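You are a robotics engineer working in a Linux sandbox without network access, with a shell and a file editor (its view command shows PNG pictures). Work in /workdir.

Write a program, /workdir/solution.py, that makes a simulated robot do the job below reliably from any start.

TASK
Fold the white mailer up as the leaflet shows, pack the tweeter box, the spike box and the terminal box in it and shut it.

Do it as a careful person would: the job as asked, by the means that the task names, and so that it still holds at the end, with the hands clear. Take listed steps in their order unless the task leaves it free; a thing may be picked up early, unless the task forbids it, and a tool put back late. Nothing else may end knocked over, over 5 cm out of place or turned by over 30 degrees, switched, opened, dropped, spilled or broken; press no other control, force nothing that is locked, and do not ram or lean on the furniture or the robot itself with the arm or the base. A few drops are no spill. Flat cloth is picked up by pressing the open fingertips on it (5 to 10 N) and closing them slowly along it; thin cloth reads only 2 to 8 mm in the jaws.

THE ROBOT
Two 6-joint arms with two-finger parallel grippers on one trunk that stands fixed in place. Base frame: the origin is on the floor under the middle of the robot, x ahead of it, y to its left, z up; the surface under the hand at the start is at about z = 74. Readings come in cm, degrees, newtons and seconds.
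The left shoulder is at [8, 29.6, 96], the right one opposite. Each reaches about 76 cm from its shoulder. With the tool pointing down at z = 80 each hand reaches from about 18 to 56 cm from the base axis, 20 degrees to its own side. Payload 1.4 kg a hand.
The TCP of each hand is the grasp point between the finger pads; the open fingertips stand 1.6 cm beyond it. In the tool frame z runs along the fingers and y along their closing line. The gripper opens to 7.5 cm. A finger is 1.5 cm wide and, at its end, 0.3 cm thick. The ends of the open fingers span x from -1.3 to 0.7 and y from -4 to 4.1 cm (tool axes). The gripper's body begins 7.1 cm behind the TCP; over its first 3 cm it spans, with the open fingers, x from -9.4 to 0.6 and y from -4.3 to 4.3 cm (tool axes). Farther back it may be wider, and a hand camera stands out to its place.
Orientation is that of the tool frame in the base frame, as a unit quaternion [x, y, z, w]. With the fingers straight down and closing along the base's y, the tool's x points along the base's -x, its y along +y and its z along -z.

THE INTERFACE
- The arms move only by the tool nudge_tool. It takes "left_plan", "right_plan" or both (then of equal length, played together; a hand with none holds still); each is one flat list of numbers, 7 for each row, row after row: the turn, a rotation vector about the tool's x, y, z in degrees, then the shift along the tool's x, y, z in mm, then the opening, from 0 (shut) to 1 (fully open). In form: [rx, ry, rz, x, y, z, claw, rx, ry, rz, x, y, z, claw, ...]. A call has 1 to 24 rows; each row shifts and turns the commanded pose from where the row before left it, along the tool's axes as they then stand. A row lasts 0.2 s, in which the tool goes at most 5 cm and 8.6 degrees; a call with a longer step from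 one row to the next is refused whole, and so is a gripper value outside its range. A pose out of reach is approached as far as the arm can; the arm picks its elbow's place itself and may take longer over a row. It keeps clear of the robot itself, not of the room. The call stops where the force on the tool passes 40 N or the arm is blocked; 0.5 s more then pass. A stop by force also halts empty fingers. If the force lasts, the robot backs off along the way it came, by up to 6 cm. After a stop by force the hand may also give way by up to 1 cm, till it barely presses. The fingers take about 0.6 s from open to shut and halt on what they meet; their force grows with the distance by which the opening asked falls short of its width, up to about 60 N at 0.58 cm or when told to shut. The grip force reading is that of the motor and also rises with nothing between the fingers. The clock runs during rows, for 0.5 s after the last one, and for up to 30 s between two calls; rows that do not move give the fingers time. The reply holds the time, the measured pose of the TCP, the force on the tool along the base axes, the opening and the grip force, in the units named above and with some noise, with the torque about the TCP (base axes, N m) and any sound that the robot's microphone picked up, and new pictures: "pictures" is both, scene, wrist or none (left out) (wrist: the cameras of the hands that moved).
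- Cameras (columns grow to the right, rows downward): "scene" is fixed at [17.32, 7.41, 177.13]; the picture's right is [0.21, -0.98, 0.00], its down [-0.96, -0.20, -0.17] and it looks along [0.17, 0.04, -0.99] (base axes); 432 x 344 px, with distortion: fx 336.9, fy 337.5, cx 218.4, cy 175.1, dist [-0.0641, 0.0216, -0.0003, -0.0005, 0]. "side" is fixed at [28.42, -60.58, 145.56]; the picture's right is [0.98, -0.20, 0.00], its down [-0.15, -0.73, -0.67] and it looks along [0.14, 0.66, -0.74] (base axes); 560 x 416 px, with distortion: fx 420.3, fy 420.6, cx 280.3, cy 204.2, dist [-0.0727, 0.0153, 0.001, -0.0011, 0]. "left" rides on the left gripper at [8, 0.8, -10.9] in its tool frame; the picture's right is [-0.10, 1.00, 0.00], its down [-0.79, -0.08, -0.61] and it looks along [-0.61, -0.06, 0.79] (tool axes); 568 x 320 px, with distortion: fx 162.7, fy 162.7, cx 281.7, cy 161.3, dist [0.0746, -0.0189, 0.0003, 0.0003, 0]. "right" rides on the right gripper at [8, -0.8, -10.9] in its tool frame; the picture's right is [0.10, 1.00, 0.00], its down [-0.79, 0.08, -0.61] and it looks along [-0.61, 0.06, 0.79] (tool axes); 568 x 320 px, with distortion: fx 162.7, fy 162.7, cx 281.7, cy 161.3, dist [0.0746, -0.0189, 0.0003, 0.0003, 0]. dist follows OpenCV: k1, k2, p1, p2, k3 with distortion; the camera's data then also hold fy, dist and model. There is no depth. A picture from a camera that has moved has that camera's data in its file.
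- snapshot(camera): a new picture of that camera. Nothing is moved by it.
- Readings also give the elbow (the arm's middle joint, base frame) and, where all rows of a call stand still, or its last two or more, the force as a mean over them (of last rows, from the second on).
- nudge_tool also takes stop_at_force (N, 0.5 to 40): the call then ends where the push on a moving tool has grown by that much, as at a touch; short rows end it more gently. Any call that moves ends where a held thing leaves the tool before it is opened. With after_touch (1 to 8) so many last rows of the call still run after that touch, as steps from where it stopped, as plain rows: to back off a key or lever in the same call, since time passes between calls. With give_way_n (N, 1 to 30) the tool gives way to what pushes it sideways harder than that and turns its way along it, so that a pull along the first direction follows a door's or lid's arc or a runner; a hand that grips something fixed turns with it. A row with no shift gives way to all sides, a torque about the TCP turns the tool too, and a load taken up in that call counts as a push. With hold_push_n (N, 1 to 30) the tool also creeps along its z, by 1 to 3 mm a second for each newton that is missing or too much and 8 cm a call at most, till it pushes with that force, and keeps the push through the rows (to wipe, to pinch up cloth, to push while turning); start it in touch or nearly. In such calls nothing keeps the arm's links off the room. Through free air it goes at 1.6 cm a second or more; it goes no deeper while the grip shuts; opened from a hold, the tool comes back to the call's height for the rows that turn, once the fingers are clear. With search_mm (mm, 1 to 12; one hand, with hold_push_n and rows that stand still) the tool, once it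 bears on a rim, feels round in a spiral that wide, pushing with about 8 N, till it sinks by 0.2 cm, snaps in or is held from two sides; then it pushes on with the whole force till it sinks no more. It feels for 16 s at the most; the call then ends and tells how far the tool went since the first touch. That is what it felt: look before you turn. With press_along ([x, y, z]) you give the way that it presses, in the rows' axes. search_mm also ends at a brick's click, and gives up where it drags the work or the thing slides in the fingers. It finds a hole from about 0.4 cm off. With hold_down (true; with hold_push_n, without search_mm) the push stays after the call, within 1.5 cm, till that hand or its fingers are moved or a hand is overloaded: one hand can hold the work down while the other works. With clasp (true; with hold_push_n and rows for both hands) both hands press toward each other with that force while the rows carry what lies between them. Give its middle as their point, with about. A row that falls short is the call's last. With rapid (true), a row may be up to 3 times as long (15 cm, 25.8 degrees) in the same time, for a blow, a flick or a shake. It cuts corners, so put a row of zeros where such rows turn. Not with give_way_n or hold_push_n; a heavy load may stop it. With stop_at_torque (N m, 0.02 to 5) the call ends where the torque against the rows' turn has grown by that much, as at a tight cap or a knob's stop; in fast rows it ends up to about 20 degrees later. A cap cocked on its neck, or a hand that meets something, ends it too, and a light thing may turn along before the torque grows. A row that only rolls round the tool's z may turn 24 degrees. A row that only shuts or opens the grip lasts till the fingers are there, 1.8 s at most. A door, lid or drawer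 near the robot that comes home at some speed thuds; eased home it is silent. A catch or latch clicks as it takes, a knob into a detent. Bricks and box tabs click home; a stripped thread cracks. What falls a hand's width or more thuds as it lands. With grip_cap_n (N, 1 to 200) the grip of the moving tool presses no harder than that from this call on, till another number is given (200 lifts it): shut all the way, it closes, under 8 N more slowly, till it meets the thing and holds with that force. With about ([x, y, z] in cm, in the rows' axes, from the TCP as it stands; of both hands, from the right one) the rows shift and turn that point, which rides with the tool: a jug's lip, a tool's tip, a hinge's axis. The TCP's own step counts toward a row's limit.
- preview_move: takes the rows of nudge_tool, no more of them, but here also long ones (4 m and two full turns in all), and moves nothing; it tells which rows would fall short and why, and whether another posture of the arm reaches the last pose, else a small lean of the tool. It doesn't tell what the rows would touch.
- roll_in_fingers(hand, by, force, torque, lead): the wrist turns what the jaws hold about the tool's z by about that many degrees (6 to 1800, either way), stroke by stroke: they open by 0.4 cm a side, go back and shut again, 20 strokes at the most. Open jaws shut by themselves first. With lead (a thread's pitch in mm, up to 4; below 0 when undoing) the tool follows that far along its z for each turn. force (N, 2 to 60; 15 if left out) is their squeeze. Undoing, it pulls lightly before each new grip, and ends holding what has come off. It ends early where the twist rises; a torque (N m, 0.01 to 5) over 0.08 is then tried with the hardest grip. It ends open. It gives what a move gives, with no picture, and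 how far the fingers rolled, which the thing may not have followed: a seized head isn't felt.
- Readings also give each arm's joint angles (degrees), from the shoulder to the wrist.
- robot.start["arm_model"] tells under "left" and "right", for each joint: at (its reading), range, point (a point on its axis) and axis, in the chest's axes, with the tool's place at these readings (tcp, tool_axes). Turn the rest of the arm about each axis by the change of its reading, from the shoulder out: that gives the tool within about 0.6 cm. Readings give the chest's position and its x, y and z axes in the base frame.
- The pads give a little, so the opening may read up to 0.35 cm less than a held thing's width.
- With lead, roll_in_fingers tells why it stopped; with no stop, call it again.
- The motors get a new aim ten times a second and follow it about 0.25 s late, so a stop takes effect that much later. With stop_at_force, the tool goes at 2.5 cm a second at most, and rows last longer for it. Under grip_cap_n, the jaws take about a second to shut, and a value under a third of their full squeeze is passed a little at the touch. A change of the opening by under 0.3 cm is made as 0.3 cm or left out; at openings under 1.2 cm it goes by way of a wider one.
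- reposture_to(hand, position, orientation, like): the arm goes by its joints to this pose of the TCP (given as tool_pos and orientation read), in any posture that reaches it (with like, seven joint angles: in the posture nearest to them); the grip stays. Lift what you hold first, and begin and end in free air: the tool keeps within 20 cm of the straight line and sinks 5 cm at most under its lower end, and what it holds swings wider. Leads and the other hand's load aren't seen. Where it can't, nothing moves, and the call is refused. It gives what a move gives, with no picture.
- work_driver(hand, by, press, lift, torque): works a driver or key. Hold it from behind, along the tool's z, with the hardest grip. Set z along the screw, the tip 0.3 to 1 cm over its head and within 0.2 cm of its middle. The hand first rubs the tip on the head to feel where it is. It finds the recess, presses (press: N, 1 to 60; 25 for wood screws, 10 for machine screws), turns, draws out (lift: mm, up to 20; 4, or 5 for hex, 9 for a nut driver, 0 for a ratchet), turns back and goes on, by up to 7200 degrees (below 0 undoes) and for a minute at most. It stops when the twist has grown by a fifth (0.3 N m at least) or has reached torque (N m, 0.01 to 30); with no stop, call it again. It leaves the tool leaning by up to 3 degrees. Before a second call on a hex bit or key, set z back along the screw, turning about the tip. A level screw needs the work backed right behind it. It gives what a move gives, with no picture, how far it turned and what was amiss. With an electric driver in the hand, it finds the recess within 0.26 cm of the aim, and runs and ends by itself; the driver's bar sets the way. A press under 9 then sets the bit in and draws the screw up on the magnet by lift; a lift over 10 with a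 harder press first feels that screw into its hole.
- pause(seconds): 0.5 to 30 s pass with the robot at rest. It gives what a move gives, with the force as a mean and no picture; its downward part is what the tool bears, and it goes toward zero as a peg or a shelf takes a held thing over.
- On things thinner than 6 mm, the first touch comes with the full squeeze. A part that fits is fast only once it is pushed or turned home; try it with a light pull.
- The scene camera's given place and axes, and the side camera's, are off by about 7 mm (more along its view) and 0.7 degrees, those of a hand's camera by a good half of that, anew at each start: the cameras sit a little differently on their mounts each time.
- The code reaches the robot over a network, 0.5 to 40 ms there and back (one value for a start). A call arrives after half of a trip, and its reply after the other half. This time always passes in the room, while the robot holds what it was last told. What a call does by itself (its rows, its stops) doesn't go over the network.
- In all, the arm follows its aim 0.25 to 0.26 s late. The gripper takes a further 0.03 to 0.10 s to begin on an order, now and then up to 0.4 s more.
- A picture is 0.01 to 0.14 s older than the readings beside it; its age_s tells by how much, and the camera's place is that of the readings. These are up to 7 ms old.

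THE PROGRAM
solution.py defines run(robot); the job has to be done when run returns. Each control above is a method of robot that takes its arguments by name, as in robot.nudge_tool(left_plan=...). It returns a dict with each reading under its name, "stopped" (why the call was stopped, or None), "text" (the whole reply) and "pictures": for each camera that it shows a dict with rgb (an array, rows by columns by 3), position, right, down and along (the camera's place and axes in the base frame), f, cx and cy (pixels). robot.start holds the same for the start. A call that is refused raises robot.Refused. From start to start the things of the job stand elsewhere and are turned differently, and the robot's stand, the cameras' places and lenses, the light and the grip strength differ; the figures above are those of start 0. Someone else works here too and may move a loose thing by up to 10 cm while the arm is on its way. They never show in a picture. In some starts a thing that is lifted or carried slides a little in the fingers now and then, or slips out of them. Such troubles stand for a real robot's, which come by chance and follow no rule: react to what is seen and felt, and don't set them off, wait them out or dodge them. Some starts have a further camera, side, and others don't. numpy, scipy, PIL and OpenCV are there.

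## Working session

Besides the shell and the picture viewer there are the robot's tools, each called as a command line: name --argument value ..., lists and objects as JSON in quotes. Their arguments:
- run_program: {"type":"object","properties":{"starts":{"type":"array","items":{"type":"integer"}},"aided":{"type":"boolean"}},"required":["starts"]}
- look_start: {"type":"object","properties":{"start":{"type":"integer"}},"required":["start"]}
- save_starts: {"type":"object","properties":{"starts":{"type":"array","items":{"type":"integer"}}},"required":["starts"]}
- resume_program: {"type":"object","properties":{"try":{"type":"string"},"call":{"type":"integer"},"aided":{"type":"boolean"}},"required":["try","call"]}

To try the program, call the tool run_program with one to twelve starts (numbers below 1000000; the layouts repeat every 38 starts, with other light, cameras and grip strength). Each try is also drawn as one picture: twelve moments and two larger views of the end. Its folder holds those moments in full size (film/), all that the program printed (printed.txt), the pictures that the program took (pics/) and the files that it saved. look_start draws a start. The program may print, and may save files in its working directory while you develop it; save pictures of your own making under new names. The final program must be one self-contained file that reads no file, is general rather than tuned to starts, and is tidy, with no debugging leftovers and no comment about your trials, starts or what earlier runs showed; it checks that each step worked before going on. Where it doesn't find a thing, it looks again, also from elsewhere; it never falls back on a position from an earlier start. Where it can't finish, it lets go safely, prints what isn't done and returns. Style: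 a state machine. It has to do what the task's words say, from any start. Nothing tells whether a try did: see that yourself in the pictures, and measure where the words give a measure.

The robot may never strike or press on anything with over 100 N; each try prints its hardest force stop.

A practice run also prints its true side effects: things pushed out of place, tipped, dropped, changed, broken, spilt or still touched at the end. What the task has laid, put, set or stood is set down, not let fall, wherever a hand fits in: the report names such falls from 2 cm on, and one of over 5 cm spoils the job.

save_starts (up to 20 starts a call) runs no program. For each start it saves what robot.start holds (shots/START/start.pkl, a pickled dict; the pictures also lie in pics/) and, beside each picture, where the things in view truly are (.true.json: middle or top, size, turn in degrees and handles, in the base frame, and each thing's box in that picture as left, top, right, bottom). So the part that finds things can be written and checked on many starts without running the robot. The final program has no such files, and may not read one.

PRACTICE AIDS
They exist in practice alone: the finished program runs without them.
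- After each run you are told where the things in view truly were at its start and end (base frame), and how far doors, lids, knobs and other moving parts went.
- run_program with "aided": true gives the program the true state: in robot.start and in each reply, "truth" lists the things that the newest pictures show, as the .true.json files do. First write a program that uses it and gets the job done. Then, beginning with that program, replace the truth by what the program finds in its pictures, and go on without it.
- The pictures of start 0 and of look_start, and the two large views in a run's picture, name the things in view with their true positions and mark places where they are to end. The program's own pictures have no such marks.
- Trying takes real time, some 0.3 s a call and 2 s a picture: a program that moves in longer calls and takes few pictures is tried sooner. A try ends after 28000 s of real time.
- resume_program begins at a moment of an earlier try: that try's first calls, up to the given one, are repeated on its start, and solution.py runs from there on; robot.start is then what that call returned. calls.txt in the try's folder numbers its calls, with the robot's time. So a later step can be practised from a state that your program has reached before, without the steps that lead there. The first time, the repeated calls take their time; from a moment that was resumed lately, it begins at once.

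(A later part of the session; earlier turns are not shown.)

```bash
cd /workdir; cat src/kin.py src/calib.py src/mailer.py
```

```text
import math
import re
import numpy as np
import cv2
from scipy.optimize import least_squares
from scipy.spatial.transform import Rotation as Rot

X, Y, Z = np.eye(3)
HANDS = ("left", "right")


def unit(v):
    v = np.asarray(v, float)
    return v / np.linalg.norm(v)


def turn(axis, degrees):
    """Rotation matrix about an axis."""
    return cv2.Rodrigues(unit(axis) * math.radians(degrees))[0]


def rotvec(R):
    return Rot.from_matrix(R).as_rotvec()


def frame(R=None, p=None):
    T = np.eye(4)
    if R is not None:
        T[:3, :3] = R
    if p is not None:
        T[:3, 3] = p
    return T


def inverse(T):
    return frame(T[:3, :3].T, -T[:3, :3].T @ T[:3, 3])


def apply(T, points):
    return np.asarray(points, float) @ T[:3, :3].T + T[:3, 3]


def hinge(point, axis, degrees):
    R = turn(axis, degrees)
    return frame(R, np.asarray(point, float) - R @ np.asarray(point, float))


def twist(x, about=(0, 0, 0)):
    """Small rigid motion: rotation vector x[:3] (radians) about a point, then shift x[3:]."""
    R = cv2.Rodrigues(np.array(x[:3], float))[0]
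    return frame(R, np.asarray(about, float) - R @ np.asarray(about, float) + x[3:6])


def blend(A, B, s):
    R = A[:3, :3] @ cv2.Rodrigues(rotvec(A[:3, :3].T @ B[:3, :3]) * s)[0]
    return frame(R, A[:3, 3] + s * (B[:3, 3] - A[:3, 3]))


def gap(A, B):
    """Distance (cm) and angle (degrees) between two poses."""
    cos = (np.trace(A[:3, :3].T @ B[:3, :3]) - 1) / 2
    return np.linalg.norm(A[:3, 3] - B[:3, 3]), math.degrees(math.acos(max(-1.0, min(1.0, cos))))


def aimed(z, x):
    """Tool orientation with the fingers along z and the camera's side toward x."""
    z = unit(z)
    x = unit(np.asarray(x, float) - z * (z @ np.asarray(x, float)))
    return np.column_stack([x, np.cross(z, x), z])


def wrap(degrees):
    return (degrees + 180.0) % 360.0 - 180.0


class Kinematics:
    """Forward and inverse kinematics of one arm, from the model that the robot gives."""
    USED = [0, 1, 3, 4, 5, 6]
    HAND = 13
    STIFFNESS = np.array([75.0, 75.0, 75.0, 11.0, 11.0, 11.0])

    def __init__(self, model, chest):
        self.at = np.array(model["at"], float)[self.USED]
        self.range = np.array(model["range"], float)[self.USED]
        self.points = apply(chest, np.array(model["point"])[self.USED])
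        self.axes = np.array([unit(a) for a in np.array(model["axis"])[self.USED] @ chest[:3, :3].T])
        tool = Rot.from_matrix(np.array(model["tool_axes"]).T).as_matrix()
        self.tool = chest @ frame(tool, model["tcp"])
        p, a = self.points, self.axes
        wrist = p[5] + a[5] * ((p[4] - p[5]) @ a[5])
        self.wrist_in_tool = apply(inverse(self.tool), wrist)
        out = np.cross(a[1], Z)
        self.heading = math.degrees(math.atan2(out[1], out[0]))
        self.shoulder_out = (p[1] - p[0]) @ out
        self.lengths, self.slopes = [], []
        for v in (p[2] - p[1], p[3] - p[2], wrist - p[3]):
            self.lengths.append(math.hypot(v @ out, v[2]))
            self.slopes.append(math.degrees(math.atan2(v[2], v @ out)))
        self.swing_sign = 1.0 if a[4] @ out > 0 else -1.0

    def links(self, q):
        """The motion of each link away from the model's own posture."""
        T, out = np.eye(4), []
        for point, axis, change in zip(self.points, self.axes, q - self.at):
            T = T @ hinge(point, axis, change)
            out.append(T)
        return out

    def forward(self, q):
        return self.links(q)[-1] @ self.tool

    def loaded(self, T, force, point):
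        """The command under which the soft joints let the tool rest at T while it pushes at a point with a force."""
        q = self.solve(T)[0]
        L = self.links(q)
        torque = [np.cross(link[:3, :3] @ axis, point - apply(link, at)) @ force / 100
                  for link, axis, at in zip(L, self.axes, self.points)]
        return self.forward(q + np.degrees(torque / self.STIFFNESS)) @ inverse(L[-1] @ self.tool) @ T

    def spheres(self, T):
        """Centres and radii of spheres that roughly fill the hand (the first HAND of them) and the arm."""
        L, p = self.links(self.solve(T)[0]), self.points
        wrist, swing = apply(T, self.wrist_in_tool), apply(L[3], p[4])
        shoulder, elbow, pitch = apply(L[0], p[1]), apply(L[1], p[2]), apply(L[2], p[3])
        parts = [(apply(T, [[0, 0, 0.6], [-1.2, 0, -1.6], [4, 0, -11.8]]), 1.0),
                 (apply(T, [[-2.4, 0, -4], [8.3, 0, -11.3]]), 2.4),
                 (apply(T, [[x, y, -7.2] for x in (-7.2, -4.4, -1.6) for y in (-2.2, 2.2)]), 2.3),
                 (apply(T, [[-4.4, 0, -10.5], [-4.4, 0, -13.5]]), 3.0),
                 (np.linspace(wrist, wrist + 1.45 * (swing - wrist), 3), 4.3), (np.linspace(pitch, swing, 3), 4.5),
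                 (np.linspace(elbow, pitch, 8), 3.3), (np.linspace(shoulder, elbow, 7), 4.7)]
        return np.vstack([c for c, _ in parts]), np.concatenate([[r] * len(c) for c, r in parts])

    def eased(self, T, margin=3.0):
        """The pose turned about its point by as little as keeps the wrist's joints off their limits."""
        place, x = T[:3, 3] + T[:3, 2], T[:3, 0]
        for _ in range(8):
            q = self.solve(T)[0]
            held = np.r_[q[:3], np.clip(q, self.range[:, 0] + margin, self.range[:, 1] - margin)[3:]]
            if np.abs(held - q).max() < 0.3:
                break
            R = (self.forward(held) @ inverse(self.forward(q)) @ T)[:3, :3]
            R = aimed(R[:, 2], x) if held[5] == q[5] else R
            T, x = frame(R, place - R[:, 2]), R[:, 0]
        return T

    def solve(self, T):
        """Joint angles for a tool pose and their least margin to a limit (degrees; below 0 out of reach)."""
        wrist = apply(T, self.wrist_in_tool)
        d = wrist - self.points[0]
        heading = math.atan2(d[1], d[0])
        out = np.array([math.cos(heading), math.sin(heading), 0.0])
        side = np.array([-out[1], out[0], 0.0])
        z = T[:3, 2]
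        slope = math.atan2(z[2], z @ out)
        if slope > math.pi / 2:
            slope -= 2 * math.pi
        a, b, c = self.lengths
        r = d @ out - self.shoulder_out - c * math.cos(slope)
        h = wrist[2] - self.points[1][2] - c * math.sin(slope)
        reach = math.hypot(r, h)
        short = max(reach - (a + b), 0.0)
        reach = min(max(reach, 3.0), a + b)
        base = math.atan2(h, r)
        upper = base + math.acos(min(1.0, (a * a + reach * reach - b * b) / (2 * a * reach)))
        fore = base - math.acos(min(1.0, (b * b + reach * reach - a * a) / (2 * b * reach)))
        d1, d2, d3 = (s0 - math.degrees(s) for s0, s in zip(self.slopes, (upper, fore, slope)))
        q = self.at.copy()
        q[0] += wrap(math.degrees(heading) - self.heading) * self.axes[0][2]
        q[1:4] += d1, d2 - d1, d3 - d2
        q[4] = 90.0 + self.swing_sign * math.degrees(math.asin(max(-1.0, min(1.0, z @ side))))
        swing_axis = np.cross(out * math.cos(slope) + Z * math.sin(slope), side)
        q[5] = math.degrees(math.atan2(-swing_axis @ T[:3, 1], -swing_axis @ T[:3, 0])) * self.swing_sign
        margin = min((q - self.range[:, 0]).min(), (self.range[:, 1] - q).min())
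        return q, margin - 5 * short


class ArmErrors:
    """Where the tool truly is for given motor readings: joint offsets, mount, sag and play, learnt from pictures."""
    MASSES = (1.47, 0.98, 0.47, 0.37, 0.7)
    OFFSET, SHIFT, TILT, SAG, PLAY = slice(0, 6), slice(6, 9), slice(9, 11), slice(11, 15), slice(15, 17)
    CAMERA = slice(17, 23)
    MEAN = np.array([0.0] * 10 + [-0.9] + [0.055, 0.06, 0.37, 0.42] + [0.1, 0.11] + [0.0] * 6)
    SPREAD = np.array([2.0] * 6 + [1.2] * 3 + [0.4] * 2 + [0.03, 0.05, 0.12, 0.25] + [0.06] * 2 + [0.3] * 6)

    def __init__(self, kin):
        self.kin = kin
        self.x = self.MEAN.copy()
        self.views = []

    def load(self, q):
        """Gravity's torque on the four lifting joints, about its usual value (N m)."""
        kin, L = self.kin, self.kin.links(q)
        p = kin.points
        centres = np.array([apply(L[1], (p[1] + p[2]) / 2), apply(L[2], (p[2] + p[3]) / 2), apply(L[3], p[4]),
                            apply(L[4], p[5]), apply(L[5] @ kin.tool, [-4.4, 0, -9])])
        out = np.zeros(4)
        for j in range(1, 5):
            lever = np.array(self.MASSES[j - 1:]) @ (centres[j - 1:] - apply(L[j], p[j]))
            axis = L[j][:3, :3] @ kin.axes[j]
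            out[j - 1] = 0.0981 * (lever[0] * axis[1] - lever[1] * axis[0])
        return out - [9.0, 4.8, 0.0, 0.0]

    def predict(self, x, q, load):
        q = q + x[self.OFFSET]
        q[1:5] += x[self.SAG] * load
        q[3:5] += x[self.PLAY] * np.tanh(load[2:] / 0.1)
        mount = twist(np.r_[np.radians(x[self.TILT]), 0, x[self.SHIFT]], self.kin.points[0])
        return mount @ self.kin.forward(q)

    def true(self, read):
        """The true tool pose for a pose as read."""
        q = self.kin.solve(read)[0]
        return self.predict(self.x, q, self.load(q)) @ inverse(self.kin.forward(q)) @ read

    def read(self, true):
        """The reading at which the tool truly has this pose."""
        read = true
        for _ in range(3):
            read = read @ inverse(self.true(read)) @ true
        return read

    def mounted(self, x, camera_in_tool):
        c = x[self.CAMERA]
        return camera_in_tool @ twist(np.r_[np.radians(c[:3]), c[3:]])

    def camera(self, read, camera_as_read):
        return self.true(read) @ self.mounted(self.x, inverse(read) @ camera_as_read)

    def add_view(self, read, camera_as_read, camera_on_blank, information):
        q = self.kin.solve(read)[0]
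        doubt = 2 * np.linalg.inv(information) + np.diag([0.002] * 3 + [0.05] * 3) ** 2
        self.views.append((q, self.load(q), inverse(self.kin.forward(q)) @ read, inverse(read) @ camera_as_read,
                           camera_on_blank, np.linalg.inv(np.linalg.cholesky(doubt))))

    def misfit(self, x, blank):
        out = [(x - self.MEAN) / self.SPREAD]
        for q, load, rest, camera_in_tool, seen, weight in self.views:
            D = inverse(blank @ seen) @ self.predict(x, q, load) @ rest @ self.mounted(x, camera_in_tool)
            out.append(weight @ np.r_[cv2.Rodrigues(D[:3, :3])[0].ravel(), D[:3, 3]])
        return np.concatenate(out)


def fit_arms(arms, blank):
    """Fits the errors of the arms together with the place of the blank that they saw; gives that place and the misfit."""
    def place(x):
        return blank @ frame(turn(Z, x[-1]), [x[-3], x[-2], 0])

    def misfit(x):
        parts = [errors.misfit(own, place(x)) for errors, own in zip(arms, np.split(x[:-3], len(arms)))]
        return np.concatenate(parts + [x[-3:] / [1.5, 1.5, 0.6]])

    result = least_squares(misfit, np.concatenate([errors.x for errors in arms] + [np.zeros(3)]),
                           loss="soft_l1", f_scale=2.0, max_nfev=8, ftol=1e-3)
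    for errors, own in zip(arms, np.split(result.x[:-3], len(arms))):
        errors.x = own
    return place(result.x), np.sqrt(np.mean(result.fun ** 2))


CARD = 0.3
SIDES = {"left": -1, "right": 1}


def blank_panels():
    """The flat blank, in cm about the middle of its base, y toward the lid: parent, hinge point, way out, outline."""
    def across(half, y0, y1):
        return [(-half, y0), (half, y0), (half, y1), (-half, y1)]

    tuck = [(8.7, 24.66), (8.7, 29.0), (8.45, 30.05), (7.5, 31.03), (6.4, 31.3)]
    panels = {
        "base": (None, None, None, across(10.33, -5.9, 5.9)),
        "front": ("base", (0, -5.9), -Y, across(9.99, -13.15, -5.9)),
        "back": ("base", (0, 5.9), Y, across(9.99, 5.9, 13.22)),
        "lid": ("back", (0, 13.22), Y, across(9.22, 13.22, 24.66)),
        "tuck": ("lid", (0, 24.66), Y, tuck + [(-x, y) for x, y in tuck[::-1]]),
    }
    ear = [(9.99, 6.15), (15.35, 6.15), (15.35, 11.35), (12.8, 12.8), (9.99, 12.95)]
    right = {
        "front ear": ("front", (9.99, -9.6), [(x, -y) for x, y in ear[::-1]]),
        "back ear": ("back", (9.99, 9.6), ear),
        "outer": ("base", (10.33, 0), [(10.33, -6.02), (17.63, -6.02), (17.63, 6.02), (10.33, 6.02)]),
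        "top": ("outer", (17.63, 0), [(17.63, -6.02), (18.31, -5.6), (18.31, 5.6), (17.63, 6.02)]),
        "inner": ("top", (18.31, 0), [(18.31, -5.6), (25.3, -5.3), (25.3, 5.3), (18.31, 5.6)]),
        "wing": ("lid", (9.22, 18.8), [(9.22, 13.5), (10.9, 13.96), (12.2, 14.6), (13.55, 15.8), (15.5, 18.3),
                                      (15.5, 21.7), (9.22, 23.95)]),
    }
    for side, s in SIDES.items():
        for name, (parent, (px, py), outline) in right.items():
            parent = f"{side} {parent}" if parent in right else parent
            panels[f"{side} {name}"] = (parent, (s * px, py), s * X, [(s * x, y) for x, y in outline[::s]])
    return panels


PANELS = blank_panels()
OUTLINES = {name: np.array([(x, y, CARD / 2) for x, y in panel[3]]) for name, panel in PANELS.items()}
CORNERS = np.vstack(list(OUTLINES.values()))


def panel_frames(folds):
    """For fold angles (degrees, 0 flat), the motion that takes each panel from the flat blank to its place."""
    frames = {}
    for name, (parent, point, out, _) in PANELS.items():
        if parent is None:
            frames[name] = np.eye(4)
        elif folds.get(name):
            frames[name] = frames[parent] @ hinge((*point, CARD / 2), np.cross(out, Z), folds[name])
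        else:
            frames[name] = frames[parent]
    return frames


def depth_inside(outline, points):
    """How far points lie inside a convex outline (below 0 outside)."""
    a = outline[:, :2]
    edge = np.roll(a, -1, 0) - a
    inward = np.c_[-edge[:, 1], edge[:, 0]] / np.linalg.norm(edge, axis=1)[:, None]
    return (np.asarray(points)[..., :2] @ inward.T - (a * inward).sum(1)).min(-1)
```

```bash
cd /workdir; cat src/view.py src/outline.py
```

```text
TABLE = 74.0
ROBOT_PLATE = np.array([[-12.0, -47.0, 83.5], [17.0, 47.0, 89.5]])


def grid(xs, ys, z):
    return np.stack(np.meshgrid(xs, ys, [z], indexing="ij"), -1)[:, :, 0].astype(float)


def level(x, y, yaw):
    return frame(turn(Z, yaw), [x, y, TABLE])


def yaw_of(T):
    return math.degrees(math.atan2(T[1, 0], T[0, 0]))


def crosses_block(eye, points, block):
    """Whether the lines from the eye to the points pass through a block (its lowest and highest corner)."""
    ray = points - eye
    t = (np.asarray(block)[:, None] - eye) / np.where(np.abs(ray) < 1e-9, 1e-9, ray)
    return np.maximum(t.min(0).max(-1), 0.0) < np.minimum(t.max(0).min(-1), 1.0)


def gripper_blocks(opening):
    inner, wide = opening / 2 - 0.2, max(4.8, opening / 2 + 3.1)
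    fingers = [[(back, s * inner, z0), (0.7, s * (inner + thick), z1)]
               for s in (-1, 1) for back, thick, z0, z1 in ((-2.2, 1.3, 0.3, 1.9), (-4.0, 2.2, -1.3, 0.3), (-8.5, 3.1, -6, -1.3))]
    return fingers + [[(-9.4, -wide, -9.2), (0.9, wide, -4.6)], [(-7.6, -3.4, -17), (-1.0, 3.4, -9)]]


class View:
    """A picture, the camera's pose, and the parts of the robot that stand in its way."""

    def __init__(self, picture):
        self.focal = np.array([picture["f"], picture.get("fy", picture["f"])], float)
        self.centre = np.array([picture["cx"], picture["cy"]], float)
        self.lens = np.array(picture.get("dist", np.zeros(5)), float)
        axes = np.array([picture["right"], picture["down"], picture["along"]], float).T
        self.given = self.pose = frame(Rot.from_matrix(axes).as_matrix(), picture["position"])
        self.rgb = np.asarray(picture["rgb"], np.float32) + 4
        self.size = np.array(self.rgb.shape[1::-1])
        self.blocks, self.spheres = [(np.eye(4), ROBOT_PLATE)], []
        self.wood = np.array([0.37, 0.03])

    def project(self, points, pose=None):
        pose = self.pose if pose is None else pose
        p = (points - pose[:3, 3]) @ pose[:3, :3]
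        x, y = (p[..., k] / np.maximum(p[..., 2], 0.5) for k in (0, 1))
        k1, k2, p1, p2, k3 = self.lens
        r = np.minimum(x * x + y * y, 4.2)
        scale = 1 + r * (k1 + r * (k2 + r * k3))
        return np.stack([x * scale + 2 * p1 * x * y + p2 * (r + 2 * x * x),
                         y * scale + 2 * p2 * x * y + p1 * (r + 2 * y * y)], -1) * self.focal + self.centre

    def sees(self, points):
        """Which points lie in the picture and are not hidden by the robot."""
        shape, points, eye = points.shape[:-1], points.reshape(-1, 3), self.pose[:3, 3]
        pixels, ray = self.project(points), points - eye
        seen = (ray @ self.pose[:3, 2] > 1) & (pixels > 1).all(1) & (pixels < self.size - 2).all(1)
        for T, block in self.blocks:
            seen &= ~crosses_block(apply(inverse(T), eye), apply(inverse(T), points), block)
        for centres, radii in self.spheres:
            v, length = centres - eye, np.linalg.norm(ray, axis=1, keepdims=True)
            along = ray @ v.T / length
            seen &= ~(((v * v).sum(1) - along ** 2 < radii ** 2) & (along > 0) & (along < length)).any(1)
        return seen.reshape(shape)

    def looks_down_on(self, points):
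        ray = self.pose[:3, 3] - points
        return ray[..., 2] > 0.3 * np.linalg.norm(ray, axis=-1)

    def sample(self, pixels, image=None):
        image = self.rgb if image is None else image
        flat = pixels.reshape(-1, pixels.shape[-2], 2).astype(np.float32)
        values = cv2.remap(image, flat, None, cv2.INTER_LINEAR, borderMode=cv2.BORDER_REPLICATE)
        return values.reshape(pixels.shape[:-1] + image.shape[2:])

    def tint(self, rgb):
        """How much redder and how much greener than the table's wood colours are."""
        r, g, b = np.moveaxis(np.log(rgb), -1, 0)
        return r - b - self.wood[0], 2 * g - r - b - self.wood[1]

    def unlike_wood(self, rgb):
        red, green = self.tint(rgb)
        return np.clip((np.hypot(red, 0.7 * green) - 0.06) / 0.2, 0, 1)

    def balance(self):
        """Takes the colour of the wood, as this camera shows it, from the picture."""
        points = grid(np.arange(34, 59, 1.0), np.arange(-40, 56, 1.0), TABLE)
        rgb = self.sample(self.project(points))[self.sees(points)]
        red, green = self.tint(rgb[(rgb.max(1) > 60) & (rgb.max(1) < 255)])
        near = (np.abs(red) < 0.18) & (np.abs(green) < 0.12)
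        if near.sum() > 100:
            near &= red > np.percentile(red[near], 80) - 0.08
            self.wood = self.wood + [np.median(red[near]), np.median(green[near])]

    def materials(self, points):
        """Which of the points show wood, which show card, and which are seen at all."""
        rgb, seen = self.sample(self.project(points)), self.sees(points) & self.looks_down_on(points)
        red, green = self.tint(rgb)
        light = rgb.max(-1)
        glare = light > 257
        wood = seen & (light > 45) & (red > np.where(glare, -0.22, -0.12)) & (red < 0.22) & (np.abs(green) < np.where(glare, 0.25, 0.11))
        card = seen & (light > 95) & ~wood & (red < -0.17) & (red > -0.55) & (np.abs(green) < 0.14)
        return np.array([wood, card, seen], np.float32)


def edge_samples(step=0.6):
    """Points along the panels' edges, the way out of the panel at each, and the panel's number."""
    points, outs, owners = [], [], []
    for number, outline in enumerate(OUTLINES.values()):
        for a, b in zip(outline, np.roll(outline, -1, 0)):
            n = int(np.linalg.norm(b - a) / step)
            for p in np.linspace(a, b, n + 1)[1:-1]:
                notch, tab = p[1] < -13 and abs(p[0]) < 1.4, abs(p[0]) > 25.2 and 1.8 < abs(p[1]) < 4.5
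                if not notch and not tab:
                    points.append(p)
                    outs.append(np.cross(unit(b - a), Z))
                    owners.append(number)
    return np.array(points), np.array(outs), np.array(owners)


EDGES, EDGE_OUTS, EDGE_OWNERS = edge_samples()


def placed(pose, folds):
    return np.array([pose @ F for F in panel_frames(folds).values()])


def carried(frames, owners, points):
    return np.einsum("nij,nj->ni", frames[owners, :3, :3], points) + frames[owners, :3, 3]


def card_on_sight(frames, eye, points, owners=None):
    """Along the line from the eye through each point: how far before it (cm) lies the first panel, other than its own."""
    first = np.full(len(points), -np.inf)
    for number, (F, outline) in enumerate(zip(frames, OUTLINES.values())):
        e, p = apply(inverse(F), eye), apply(inverse(F), points)
        ray = p - e
        t = (math.copysign(CARD / 2, e[2]) + CARD / 2 - e[2]) / np.where(np.abs(ray[:, 2]) < 1e-9, 1e-9, ray[:, 2])
        hit = (t > 0) & (depth_inside(outline, e + t[:, None] * ray) > -0.1) & (owners != number)
        first = np.where(hit, np.maximum(first, (1 - t) * np.linalg.norm(ray, axis=1)), first)
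    return first


def silhouette(view, frames):
    """The edges of the card that this view sees against other things: their panels, points on these, and ways out."""
    eye = view.pose[:3, 3]
    centres = carried(frames, EDGE_OWNERS, EDGES)
    sight = (eye - centres) / np.linalg.norm(eye - centres, axis=1)[:, None]
    facing = (sight * frames[EDGE_OWNERS, :3, 2]).sum(1)
    local = EDGES + np.outer(np.sign(facing), Z) * CARD / 2
    points = carried(frames, EDGE_OWNERS, local)
    out = carried(frames, EDGE_OWNERS, local + EDGE_OUTS) - points
    along = np.cross(out, frames[EDGE_OWNERS, :3, 2])
    across = np.cross(along, sight)
    across *= (np.sign((across * out).sum(1)) / (np.linalg.norm(across, axis=1) + 1e-9))[:, None]
    free = np.isinf(card_on_sight(frames, eye, points + 0.6 * across, EDGE_OWNERS))
    backed = np.isfinite(card_on_sight(frames, eye, points - 0.5 * across))
    keep = free & backed & view.sees(points)
    return EDGE_OWNERS[keep], local[keep], along[keep], across[keep]


def find_edges(view, points, along, across, reach):
    """Seeks the step from card to wood up to `reach` pixels from each point; gives where, across which line, and which."""
    pixels = view.project(points)
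    tangent = view.project(points + 0.1 * along) - pixels
    normals = np.c_[tangent[:, 1], -tangent[:, 0]] / (np.linalg.norm(tangent, axis=1)[:, None] + 1e-9)
    normals *= np.sign((normals * (view.project(points + 0.1 * across) - pixels)).sum(1))[:, None]
    steps = np.arange(-reach - 3, reach + 3.1, 0.5)
    rgb = view.sample(pixels[:, None] + normals[:, None] * steps[:, None])
    red, blue = view.tint(rgb)[0], rgb[..., 2]
    fits = (red[:, 12:] - red[:, :-12] > 0.11) & (red[:, :-12] < -0.13) & (rgb[:, 12:, 0] > 0.45 * rgb[:, :-12, 0])
    strength = (blue[:, 4:-8] - blue[:, 8:-4]) * fits
    best = strength.argmax(1)[:, None]
    peak = np.take_along_axis(strength, best, 1)
    weight = np.clip(strength - 0.5 * peak, 0, None) * (np.abs(np.arange(strength.shape[1]) - best) <= 3)
    offset = (weight * steps[6:-6]).sum(1) / (weight.sum(1) + 1e-9)
    return pixels + normals * offset[:, None], normals, peak[:, 0] > 10


def fit_to_edges(views, model, spread, reaches):
    """Finds the numbers x for which model(x), the panels' frames and the views' poses, matches the pictures.

    Gives x, the information about it, and the share of the expected outline that was found in its place."""
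    x, spread = np.zeros(len(spread)), np.asarray(spread, float)
    for reach in reaches:
        frames, poses = model(x)
        matches, expected = [], 0
        for view, pose in zip(views, poses):
            view.pose = pose
            owners, local, along, across = silhouette(view, frames)
            expected += len(owners)
            if len(owners):
                targets, normals, found = find_edges(view, carried(frames, owners, local), along, across, reach)
                matches.append((owners[found], local[found], targets[found], normals[found]))
            else:
                matches.append((owners, local, np.zeros((0, 2)), np.zeros((0, 2))))
        scale = max(0.5, reach / 8)

        def misfit(x):
            frames, poses = model(x)
            return np.concatenate([((view.project(carried(frames, owners, local), pose) - targets) * normals).sum(1) / scale
                                   for view, pose, (owners, local, targets, normals) in zip(views, poses, matches)] + [x / spread / 3])

        result = least_squares(misfit, x, loss="cauchy", x_scale=spread, max_nfev=12)
        x = result.x
    for view, pose in zip(views, model(x)[1]):
        view.pose = pose
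    return x, result.jac.T @ result.jac, (np.abs(result.fun[:-len(x)]) * scale < 1.2).sum() / max(expected, 1)


def blank_template(yaw, size=41):
    """The flat blank from above, in cells of 1 cm: above 0 on the card and below 0 in a band round it."""
    cells = np.arange(-size, size + 1.0)
    points = grid(cells, cells, 0) @ turn(Z, yaw)
    inside = (np.max([depth_inside(outline, points) for outline in OUTLINES.values()], 0) > -0.2).astype(np.uint8)
    band = cv2.dilate(inside, np.ones((9, 9), np.uint8)) - inside
    return (inside - 1.5 * band).astype(np.float32)


def search_blank(views, xs, ys, yaws):
    """The pose, among the given whole centimetres and turns, at which the flat blank best matches the views."""
    points = grid(np.arange(xs[0] - 41, xs[1] + 42), np.arange(ys[0] - 41, ys[1] + 42), TABLE + CARD)
    wood, card, _ = np.sum([view.materials(points) for view in views], 0)
    evidence = np.clip(card - wood, -1, 1)
    scores = np.array([cv2.matchTemplate(evidence, blank_template(yaw), cv2.TM_CCORR) for yaw in yaws])
    k, i, j = np.unravel_index(scores.argmax(), scores.shape)
    return level(xs[0] + i, ys[0] + j, yaws[k])


def fit_camera(view, blank, reaches, spread=(0.05, 2.0)):
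    """Sets a view's pose from the outline of the flat blank; gives the information about it and the share found."""
    start, frames = view.pose, placed(blank, {})
    return fit_to_edges([view], lambda x: (frames, [start @ twist(x)]), np.repeat(spread, 3), reaches)[1:]


def fit_mailer(views, pose, folds, free, reaches):
    """Refines the mailer's place on the table and the folds named in `free` (with how far each may be off)."""
    poses = [view.pose for view in views]

    def state(x):
        return pose @ frame(turn(Z, x[2]), [x[0], x[1], 0]), {**folds, **{name: folds.get(name, 0) + a for name, a in zip(free, x[3:])}}

    x, _, share = fit_to_edges(views, lambda x: (placed(*state(x)), poses), [1.5, 1.5, 4.0, *free.values()], reaches)
    return (*state(x), share)
```

```bash
cd /workdir; cat src/rig.py src/eyes.py src/table.py src/goods.py
```

```text
JAWS = 7.5
TIP = 1.6


class Trouble(Exception):
    """A step that did not work."""


def tip_at(point, R, corner=(0.0, 0.0)):
    """Tool pose that puts a point of the fingers' end (x, y in the tool) at a place."""
    return frame(R, np.asarray(point, float) - R @ [corner[0], corner[1], TIP])


def standing(point, R):
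    """Tool pose in which the shut fingers stand on a level surface at a place."""
    return tip_at(point, R, (0.6 if R[2, 0] < -0.02 else -0.8 if R[2, 0] > 0.02 else 0.0,
                             -0.3 * np.clip(R[2, 1] / 0.02, -1, 1)))


def shifted(T, x=0.0, y=0.0, z=0.0):
    return frame(T[:3, :3], T[:3, 3] + [x, y, z])


def leaning(toward, degrees):
    """Direction of fingers that point down and, by so many degrees, toward a level direction."""
    return unit(toward) * math.sin(math.radians(degrees)) - Z * math.cos(math.radians(degrees))


class Arm:
    def __init__(self, name, start, chest):
        self.name = name
        self.kin = Kinematics(start["arm_model"][name], chest)
        self.errors = ArmErrors(self.kin)
        self.note(start)
        self.aim = self.reading
        self.claw = min(1.0, self.opening / JAWS)

    def note(self, reply):
        if self.name + "_tool_pos" in reply:
            self.reading = frame(Rot.from_quat(reply[self.name + "_orientation"]).as_matrix(), reply[self.name + "_tool_pos"])
            self.force = np.array(reply[self.name + "_force"], float)
            self.opening = reply[self.name + "_opening"]

    def margin(self, T):
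        return self.kin.solve(T)[1]

    def body_clearance(self, T):
        """How far hand and wrist keep from the robot's plate and from the arm's own foot."""
        centres, radii = (a[:self.kin.HAND + 6] for a in self.kin.spheres(T))
        foot = self.kin.points[0]
        plate = np.maximum(centres[:, 0] - foot[0] - 10.0, centres[:, 2] - foot[2] + 5.0)
        return (np.minimum(plate, np.linalg.norm((centres - foot)[:, :2], axis=1) - 7.0) - radii).min()

    def outward(self, point):
        """The level direction from the arm's foot to a place."""
        return unit((np.asarray(point, float) - self.kin.points[0]) * [1, 1, 0])


class Rig:
    """Moves the arms. Poses are true ones, given in the frame `self.work`; a number in a way sets the opening (cm)."""
    ROWS = 24

    def __init__(self, robot):
        self.robot = robot
        chest = frame(np.array(robot.start["chest axes"], float).T, robot.start["chest position"])
        self.arms = {hand: Arm(hand, robot.start, chest) for hand in HANDS}
        self.work = np.eye(4)

    def call(self, control, **arguments):
        reply = getattr(self.robot, control)(**arguments)
        for arm in self.arms.values():
            arm.note(reply)
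        return reply

    def pose(self, hand):
        arm = self.arms[hand]
        return inverse(self.work) @ arm.errors.true(arm.reading)

    def aim(self, hand):
        arm = self.arms[hand]
        return inverse(self.work) @ arm.errors.true(arm.aim)

    def tip(self, hand):
        return apply(self.pose(hand), [0, 0, TIP])

    def lag(self, hand):
        """How far the soft arm stays behind its aim."""
        return self.aim(hand)[:3, 3] - self.pose(hand)[:3, 3]

    def force(self, hand):
        return self.work[:3, :3].T @ self.arms[hand].force

    def as_read(self, hand, T):
        return self.arms[hand].errors.read(self.work @ T)

    def pushing(self, hand, T, force, corner=(0.0, 0.0)):
        """The aim that makes the fingers' end, or another point of the tool, push with a force (N) at T."""
        T = self.work @ T
        aim = self.arms[hand].kin.loaded(T, self.work[:3, :3] @ force, apply(T, [*corner, TIP][:3]))
        return inverse(self.work) @ aim

    def arms_gap(self, left, right):
        (a, ra), (b, rb) = (self.arms[hand].kin.spheres(self.work @ T) for hand, T in zip(HANDS, (left, right)))
        return (np.linalg.norm(a[:, None] - b, axis=2) - ra[:, None] - rb).min()

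    def rows(self, hand, way, step, swing):
        """Cuts a way into rows of aim and claw. A pair of pose and opening changes both together."""
        arm = self.arms[hand]
        T, claw, out = arm.aim, arm.claw, []
        for item in way if isinstance(way, list) else [way]:
            goal, opening = item if isinstance(item, tuple) else (item, None) if np.ndim(item) else (None, item)
            T1 = T if goal is None else arm.kin.eased(self.as_read(hand, goal))
            claw1 = claw if opening is None else min(1.0, max(0.0, opening / JAWS))
            distance, angle = gap(T, T1)
            n = max(1, math.ceil(distance / step), math.ceil(angle / swing))
            late = goal is not None
            out += [(blend(T, T1, k / n), claw + (claw1 - claw) * (k - late) / n) for k in range(1, n + 1)]
            T, claw = T1, claw1
        return out if out[-1][1] == claw else out + [(T, claw)]

    def send(self, plans, options):
        """One call with as many of the rows as fit in; gives the reply and how many of them are done."""
        numbers, owners = {hand: [] for hand in plans}, []
        for k, goals in enumerate(zip(*plans.values())):
            starts = [self.arms[hand].aim for hand in plans]
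            gaps = [gap(A, T) for A, (T, _) in zip(starts, goals)]
            n = max(max(1, math.ceil(distance / 4.9), math.ceil(angle / 8.5)) for distance, angle in gaps)
            if owners and len(owners) + n > self.ROWS:
                break
            owners += [k] * n
            for hand, A, (T, claw) in zip(plans, starts, goals):
                arm = self.arms[hand]
                for i in range(1, n + 1):
                    D = inverse(arm.aim) @ blend(A, T, i / n)
                    numbers[hand] += [float(v) for v in (*np.degrees(rotvec(D[:3, :3])), *(10 * D[:3, 3]), claw)]
                    arm.aim, arm.claw = blend(A, T, i / n), claw
        reply = self.call("nudge_tool", **{hand + "_plan": plan for hand, plan in numbers.items()}, **options)
        if not reply["stopped"]:
            return reply, owners[-1] + 1
        for arm in self.arms.values():
            arm.aim = arm.reading
        row = re.search(r"stopped in row (\d+)", reply["text"])
        return reply, owners[int(row.group(1)) - 1 if row else -1]

    def play(self, plans, carrying=False, **options):
        """Plays rows. Card that slides out from between the fingers ends a call; the rest is then taken up again."""
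        count = max(len(plan) for plan in plans.values())
        plans = {hand: plan + plan[-1:] * (count - len(plan)) for hand, plan in plans.items()}
        resting = {hand: (arm.aim, arm.claw) for hand, arm in self.arms.items() if hand not in plans}
        slips = 0
        while count:
            reply, done = self.send(plans, options)
            count -= done
            plans = {hand: plan[done:] for hand, plan in plans.items()}
            if reply["stopped"]:
                slips += 1
                if carrying or slips > 4 or "held thing left" not in reply["stopped"]:
                    break
                plans.update({hand: [row] * count for hand, row in resting.items()})
        return reply

    def move(self, ways, step=3.0, swing=7.0, **options):
        return self.play({hand: self.rows(hand, way, step, swing) for hand, way in ways.items()}, **options)

    def swing_rows(self, hand, goals, opening):
        """Rows through free air that go evenly in the joints from pose to pose."""
        arm = self.arms[hand]
        T, fine = arm.aim, []
        for goal in goals:
            T1 = arm.kin.eased(self.as_read(hand, goal))
            q0, q1 = arm.kin.solve(T)[0], arm.kin.solve(T1)[0]
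            rest0, rest1 = inverse(arm.kin.forward(q0)) @ T, inverse(arm.kin.forward(q1)) @ T1
            n = max(2, math.ceil(np.abs(q1 - q0).max() / 1.5))
            for k in range(1, n + 1):
                P = arm.kin.forward(q0 + (q1 - q0) * k / n) @ blend(rest0, rest1, k / n)
                P[2, 3] = max(P[2, 3], T[2, 3] + (T1[2, 3] - T[2, 3]) * k / n - 0.5)
                fine.append(P)
            T = T1
        poses, last = [], arm.aim
        for P, following in zip(fine, fine[1:]):
            distance, angle = gap(last, following)
            if distance > 4.2 or angle > 8.4:
                poses.append(P)
                last = P
        claw = arm.claw if opening is None else min(1.0, opening / JAWS)
        return [(P, claw) for P in poses + [T]]

    def travel(self, goals, opening=None):
        """Takes the hands through free air by way of the given poses."""
        for hand in goals:
            arm = self.arms[hand]
            if gap(arm.aim, arm.reading)[0] > 1.2:
                arm.aim = frame(arm.aim[:3, :3], arm.reading[:3, 3])
        reply = self.play({hand: self.swing_rows(hand, way if isinstance(way, list) else [way], opening)
                           for hand, way in goals.items()})
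        if reply["stopped"]:
            raise Trouble("an arm met something on its way")
        return reply

    def settle(self, hand, T, tries=2, within=0.1, axes=(1, 1, 1)):
        """Makes up for what the soft arm falls short of a place."""
        for _ in range(tries):
            miss = (T[:3, 3] - self.pose(hand)[:3, 3]) * axes
            if np.linalg.norm(miss) < within:
                break
            self.move({hand: shifted(self.aim(hand), *miss)})


def mirrored(T, hand):
    """A pose given for the left hand, as it is for this hand."""
    flip = np.diag([1.0, -SIDES[hand], 1.0, 1.0])
    return flip @ T @ flip


def gazing(x, y, z, heading, lean, roll):
    return frame(turn(turn(Z, heading) @ -Y, lean) @ turn(Z, roll) @ aimed(-Z, -X), [x, y, z])


ASIDE = frame(turn(Z, 35) @ aimed(leaning(X, 15), -X), [27, 45, 101])
CALIBRATION_POSES = [gazing(*numbers) for numbers in (
    (42, 22, 84, 150, 15, -30), (51, 18, 87, 45, 25, -30), (36, 27, 84, 30, 50, -135), (32, 23, 87, -90, 0, -135),
    (45, 6, 90, -60, 80, -135), (34, 11, 90, -15, 75, -75), (44, 33, 86, -30, 65, -60), (48, 25, 87, -75, 55, -75),
    (37, 12, 82, -105, 55, -75), (35, 23, 84, -60, 75, 30), (38, 5, 97, -45, 45, 60), (38, 12, 82, -135, 35, 45))]


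class Eyes:
    """Takes pictures and knows where the cameras truly are."""

    def __init__(self, rig):
        self.rig = rig
        self.fixed = {camera: View(picture).given for camera, picture in rig.robot.start["pictures"].items() if camera not in HANDS}

    def look(self, *cameras):
        self.rig.call("pause", seconds=0.5)
        views = []
        for camera in cameras:
            view = View(self.rig.call("snapshot", camera=camera)["pictures"][camera])
            view.camera, view.arms = camera, {hand: (arm.reading, arm.opening) for hand, arm in self.rig.arms.items()}
            views.append(self.place(view))
        return views

    def place(self, view):
        """Gives a view the best known pose of its camera and of the arms."""
        view.blocks, view.spheres = view.blocks[:1], []
        view.pose = self.fixed.get(view.camera)
        for hand, (reading, opening) in view.arms.items():
            arm = self.rig.arms[hand]
            tool = arm.errors.true(reading)
            centres, radii = arm.kin.spheres(tool)
            if hand == view.camera:
                view.pose = arm.errors.camera(reading, view.given)
                view.blocks += [(tool, block) for block in gripper_blocks(opening)]
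                centres, radii = centres[arm.kin.HAND:], radii[arm.kin.HAND:]
            view.spheres.append((centres, radii + 1.0))
        view.balance()
        return view

    def calibrate(self, hand_views, fixed_views, blank):
        """Learns the arms' errors and the cameras' places from views of the flat blank; gives the blank's pose."""
        arms = [arm.errors for arm in self.rig.arms.values()]
        for reaches in ((22, 14, 8, 4, 3), (6, 3, 3)):
            for errors in arms:
                errors.views = []
            for view in hand_views:
                information, share = fit_camera(self.place(view), blank, reaches)
                if share > 0.45:
                    self.rig.arms[view.camera].errors.add_view(view.arms[view.camera][0], view.given, inverse(blank) @ view.pose, information)
            blank, misfit = fit_arms(arms, blank)
        if misfit > 2.0 or min(len(errors.views) for errors in arms) < 6:
            raise Trouble("the hands' views of the blank do not agree")
        for view in fixed_views:
            view.pose = view.given
            fit_camera(view, blank, (16, 8, 4, 3), (0.005, 0.3))
            self.fixed[view.camera] = view.pose
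        for view in hand_views + fixed_views:
            self.place(view)
        return blank


CELLS = grid(np.arange(0, 96.0), np.arange(-75, 86.0), TABLE)
COLUMN = 8.5


def cells_under(outlines):
    """Marks the cells of the table that any of the outlines covers."""
    mask = np.zeros(CELLS.shape[:2], np.uint8)
    for outline in outlines:
        cv2.fillPoly(mask, [np.round((outline - CELLS[0, 0])[:, 1::-1] * 16).astype(np.int32)], 1, shift=4)
    return mask > 0


def blank_cells(poses):
    return cells_under(apply(pose, outline) for pose in poses for outline in OUTLINES.values())


def distance_from(mask):
    """For each cell, how far off the nearest marked one is; below 0 inside the marks."""
    outside, inside = (cv2.distanceTransform(m.astype(np.uint8), cv2.DIST_L2, 5) for m in (~mask, mask))
    return np.clip(np.where(mask, 0.5 - inside, outside - 0.5), -99, 99)


def value_at(field, points):
    i, j = (np.clip(np.round(points[..., k] - CELLS[0, 0, k]).astype(int), 0, field.shape[k] - 1) for k in (0, 1))
    return field[i, j]


def run_round(good, start):
    """First and last index of the unbroken run of true values about an index."""
    bad = np.flatnonzero(~np.r_[False, good, False]) - 1
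    return bad[bad < start].max() + 1, bad[bad > start].min() - 1


class Table:
    """The wooden top: its edges, and what stands on it or beside it and must be left alone."""

    def __init__(self, views, blank):
        wood, _, seen = np.sum([view.materials(CELLS) for view in views], 0)
        self.known = (seen > 0) & (distance_from(blank_cells([blank])) > 1.5)
        self.bare = self.known & (wood > 0.45 * seen)
        x, y = CELLS[:, 0, 0], CELLS[0, :, 1]
        middle = (y > -36) & (y < 56)
        rows = self.bare[:, middle].sum(1) >= np.maximum(0.55 * self.known[:, middle].sum(1), 5)
        self.front = x[run_round(rows, np.searchsorted(x, 50))[0]] - 0.5
        middle = (x > self.front + 2) & (x < 62)
        columns = self.bare[middle].sum(0) >= 0.4 * self.known[middle].sum(0)
        self.right, self.left = y[list(run_round(columns, np.searchsorted(y, 0)))] + [-0.5, 0.5]
        self.inside = np.minimum(CELLS[..., 0] - self.front, np.minimum(CELLS[..., 1] - self.right, self.left - CELLS[..., 1]))
        other = cv2.morphologyEx((self.known & ~self.bare & (self.inside > 2)).astype(np.uint8), cv2.MORPH_OPEN, np.ones((3, 3), np.uint8))
        _, labels, sizes, _ = cv2.connectedComponentsWithStats(other)
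        self.standing = (other > 0) & (sizes[labels, cv2.CC_STAT_AREA] > 200) | (CELLS[..., 1] > self.left + 1)
        self.room = distance_from(self.standing | (np.hypot(CELLS[..., 0], CELLS[..., 1]) < COLUMN))


GOODS = {"spike box": (7.5, 4.0, 1.6), "terminal box": (7.0, 4.5, 1.6), "tweeter box": (5.6, 5.6, 1.8)}


def footprint(name, margin=0.0):
    a, b = np.array(GOODS[name][:2]) / 2 + margin
    return np.array([(-a, -b, 0), (a, -b, 0), (a, b, 0), (-a, b, 0)])


def box_colour(view, rgb, name):
    """How far colours are those of a box: red for the spikes, green for the terminals, blue for the tweeter."""
    red, green = view.tint(rgb + 8)
    amount = {"spike box": np.minimum(red - 0.05, -1.5 * green - 0.1), "terminal box": np.minimum(green - 0.12, -red),
              "tweeter box": np.minimum(-red - 0.48, -red - 0.3 - green)}[name]
    return np.clip(amount / 0.3, 0, 1) * (rgb.max(-1) > 25)


def box_match(view, ink, name, poses, height, offsets):
    """For poses (x, y, yaw), how well a box's outline parts its colour from what lies round it."""
    corners, tall = footprint(name), GOODS[name][2]
    rim = np.linspace(corners, np.roll(corners, -1, 0), 8)[1:-1].reshape(-1, 3) @ [1, 1j, 0]
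    outs = np.tile([-1j, 1, 1j, -1], 6)
    spin = np.exp(1j * np.radians(poses[:, 2:]))
    rim, outs = rim * spin + poses[:, :1] + 1j * poses[:, 1:2], outs * spin
    facing = ((complex(*view.pose[:2, 3]) - rim) * outs.conj()).real > 0
    z = np.where(facing, height, height + tall)

    def ink_at(offset):
        p = rim + offset * outs
        return view.sample(view.project(np.stack([p.real, p.imag, z], -1)), ink)

    return np.mean([(ink_at(-offset) - ink_at(offset)).mean(1) for offset in offsets], 0)


def find_box(views, name, points, allowed=True):
    """Seeks a box over a grid of places on the level where it would lie; gives its pose, or None."""
    height, tall = points[0, 0, 2], GOODS[name][2]
    raised = points + Z * tall / 2
    seen = np.array([view.sees(raised) & view.looks_down_on(raised) for view in views])
    colour = np.array([box_colour(view, view.sample(view.project(raised)), name) for view in views])
    votes = cv2.GaussianBlur((colour * seen).sum(0) / np.maximum(seen.sum(0), 1) * allowed, (0, 0), 2.5 / (points[1, 0, 0] - points[0, 0, 0]))
    if votes.max() < 0.015:
        return None
    centre = raised.reshape(-1, 3)[votes.argmax()]
    around = centre + grid([-3, 0, 3], [-3, 0, 3], 0)
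    worth = [view.sees(around).mean() ** 2 * view.looks_down_on(centre) * view.focal[0] / np.linalg.norm(view.pose[:3, 3] - centre) for view in views]
    chosen = [(views[k], worth[k]) for k in np.argsort(worth)[::-1][:4] if worth[k] > 0.3 * max(worth)]
    inks = [(0.5 * box_colour(view, view.rgb, name) + 0.5 * view.unlike_wood(view.rgb)).astype(np.float32) for view, _ in chosen]
    best, score = np.array([*centre[:2], 0.0]), 0.0
    for shift, swing, counts, offsets in ((3, 85, (13, 18), (0.3, 0.7)), (0.6, 9, (9, 9), (0.15, 0.3)), (0.15, 2, (5, 7), (0.15, 0.3))):
        steps = np.linspace(-shift, shift, counts[0])
        poses = best + np.stack(np.meshgrid(steps, steps, np.linspace(-swing, swing, counts[1])), -1).reshape(-1, 3)
        scores = sum(w * box_match(view, ink, name, poses, height, offsets) for (view, w), ink in zip(chosen, inks))
        if not chosen:
            return None
        best, score = poses[scores.argmax()], scores.max() / sum(w for _, w in chosen)
    find_box.score = score, votes.max()
    return shifted(level(*best), z=height - TABLE) if score > 0.2 else None
```

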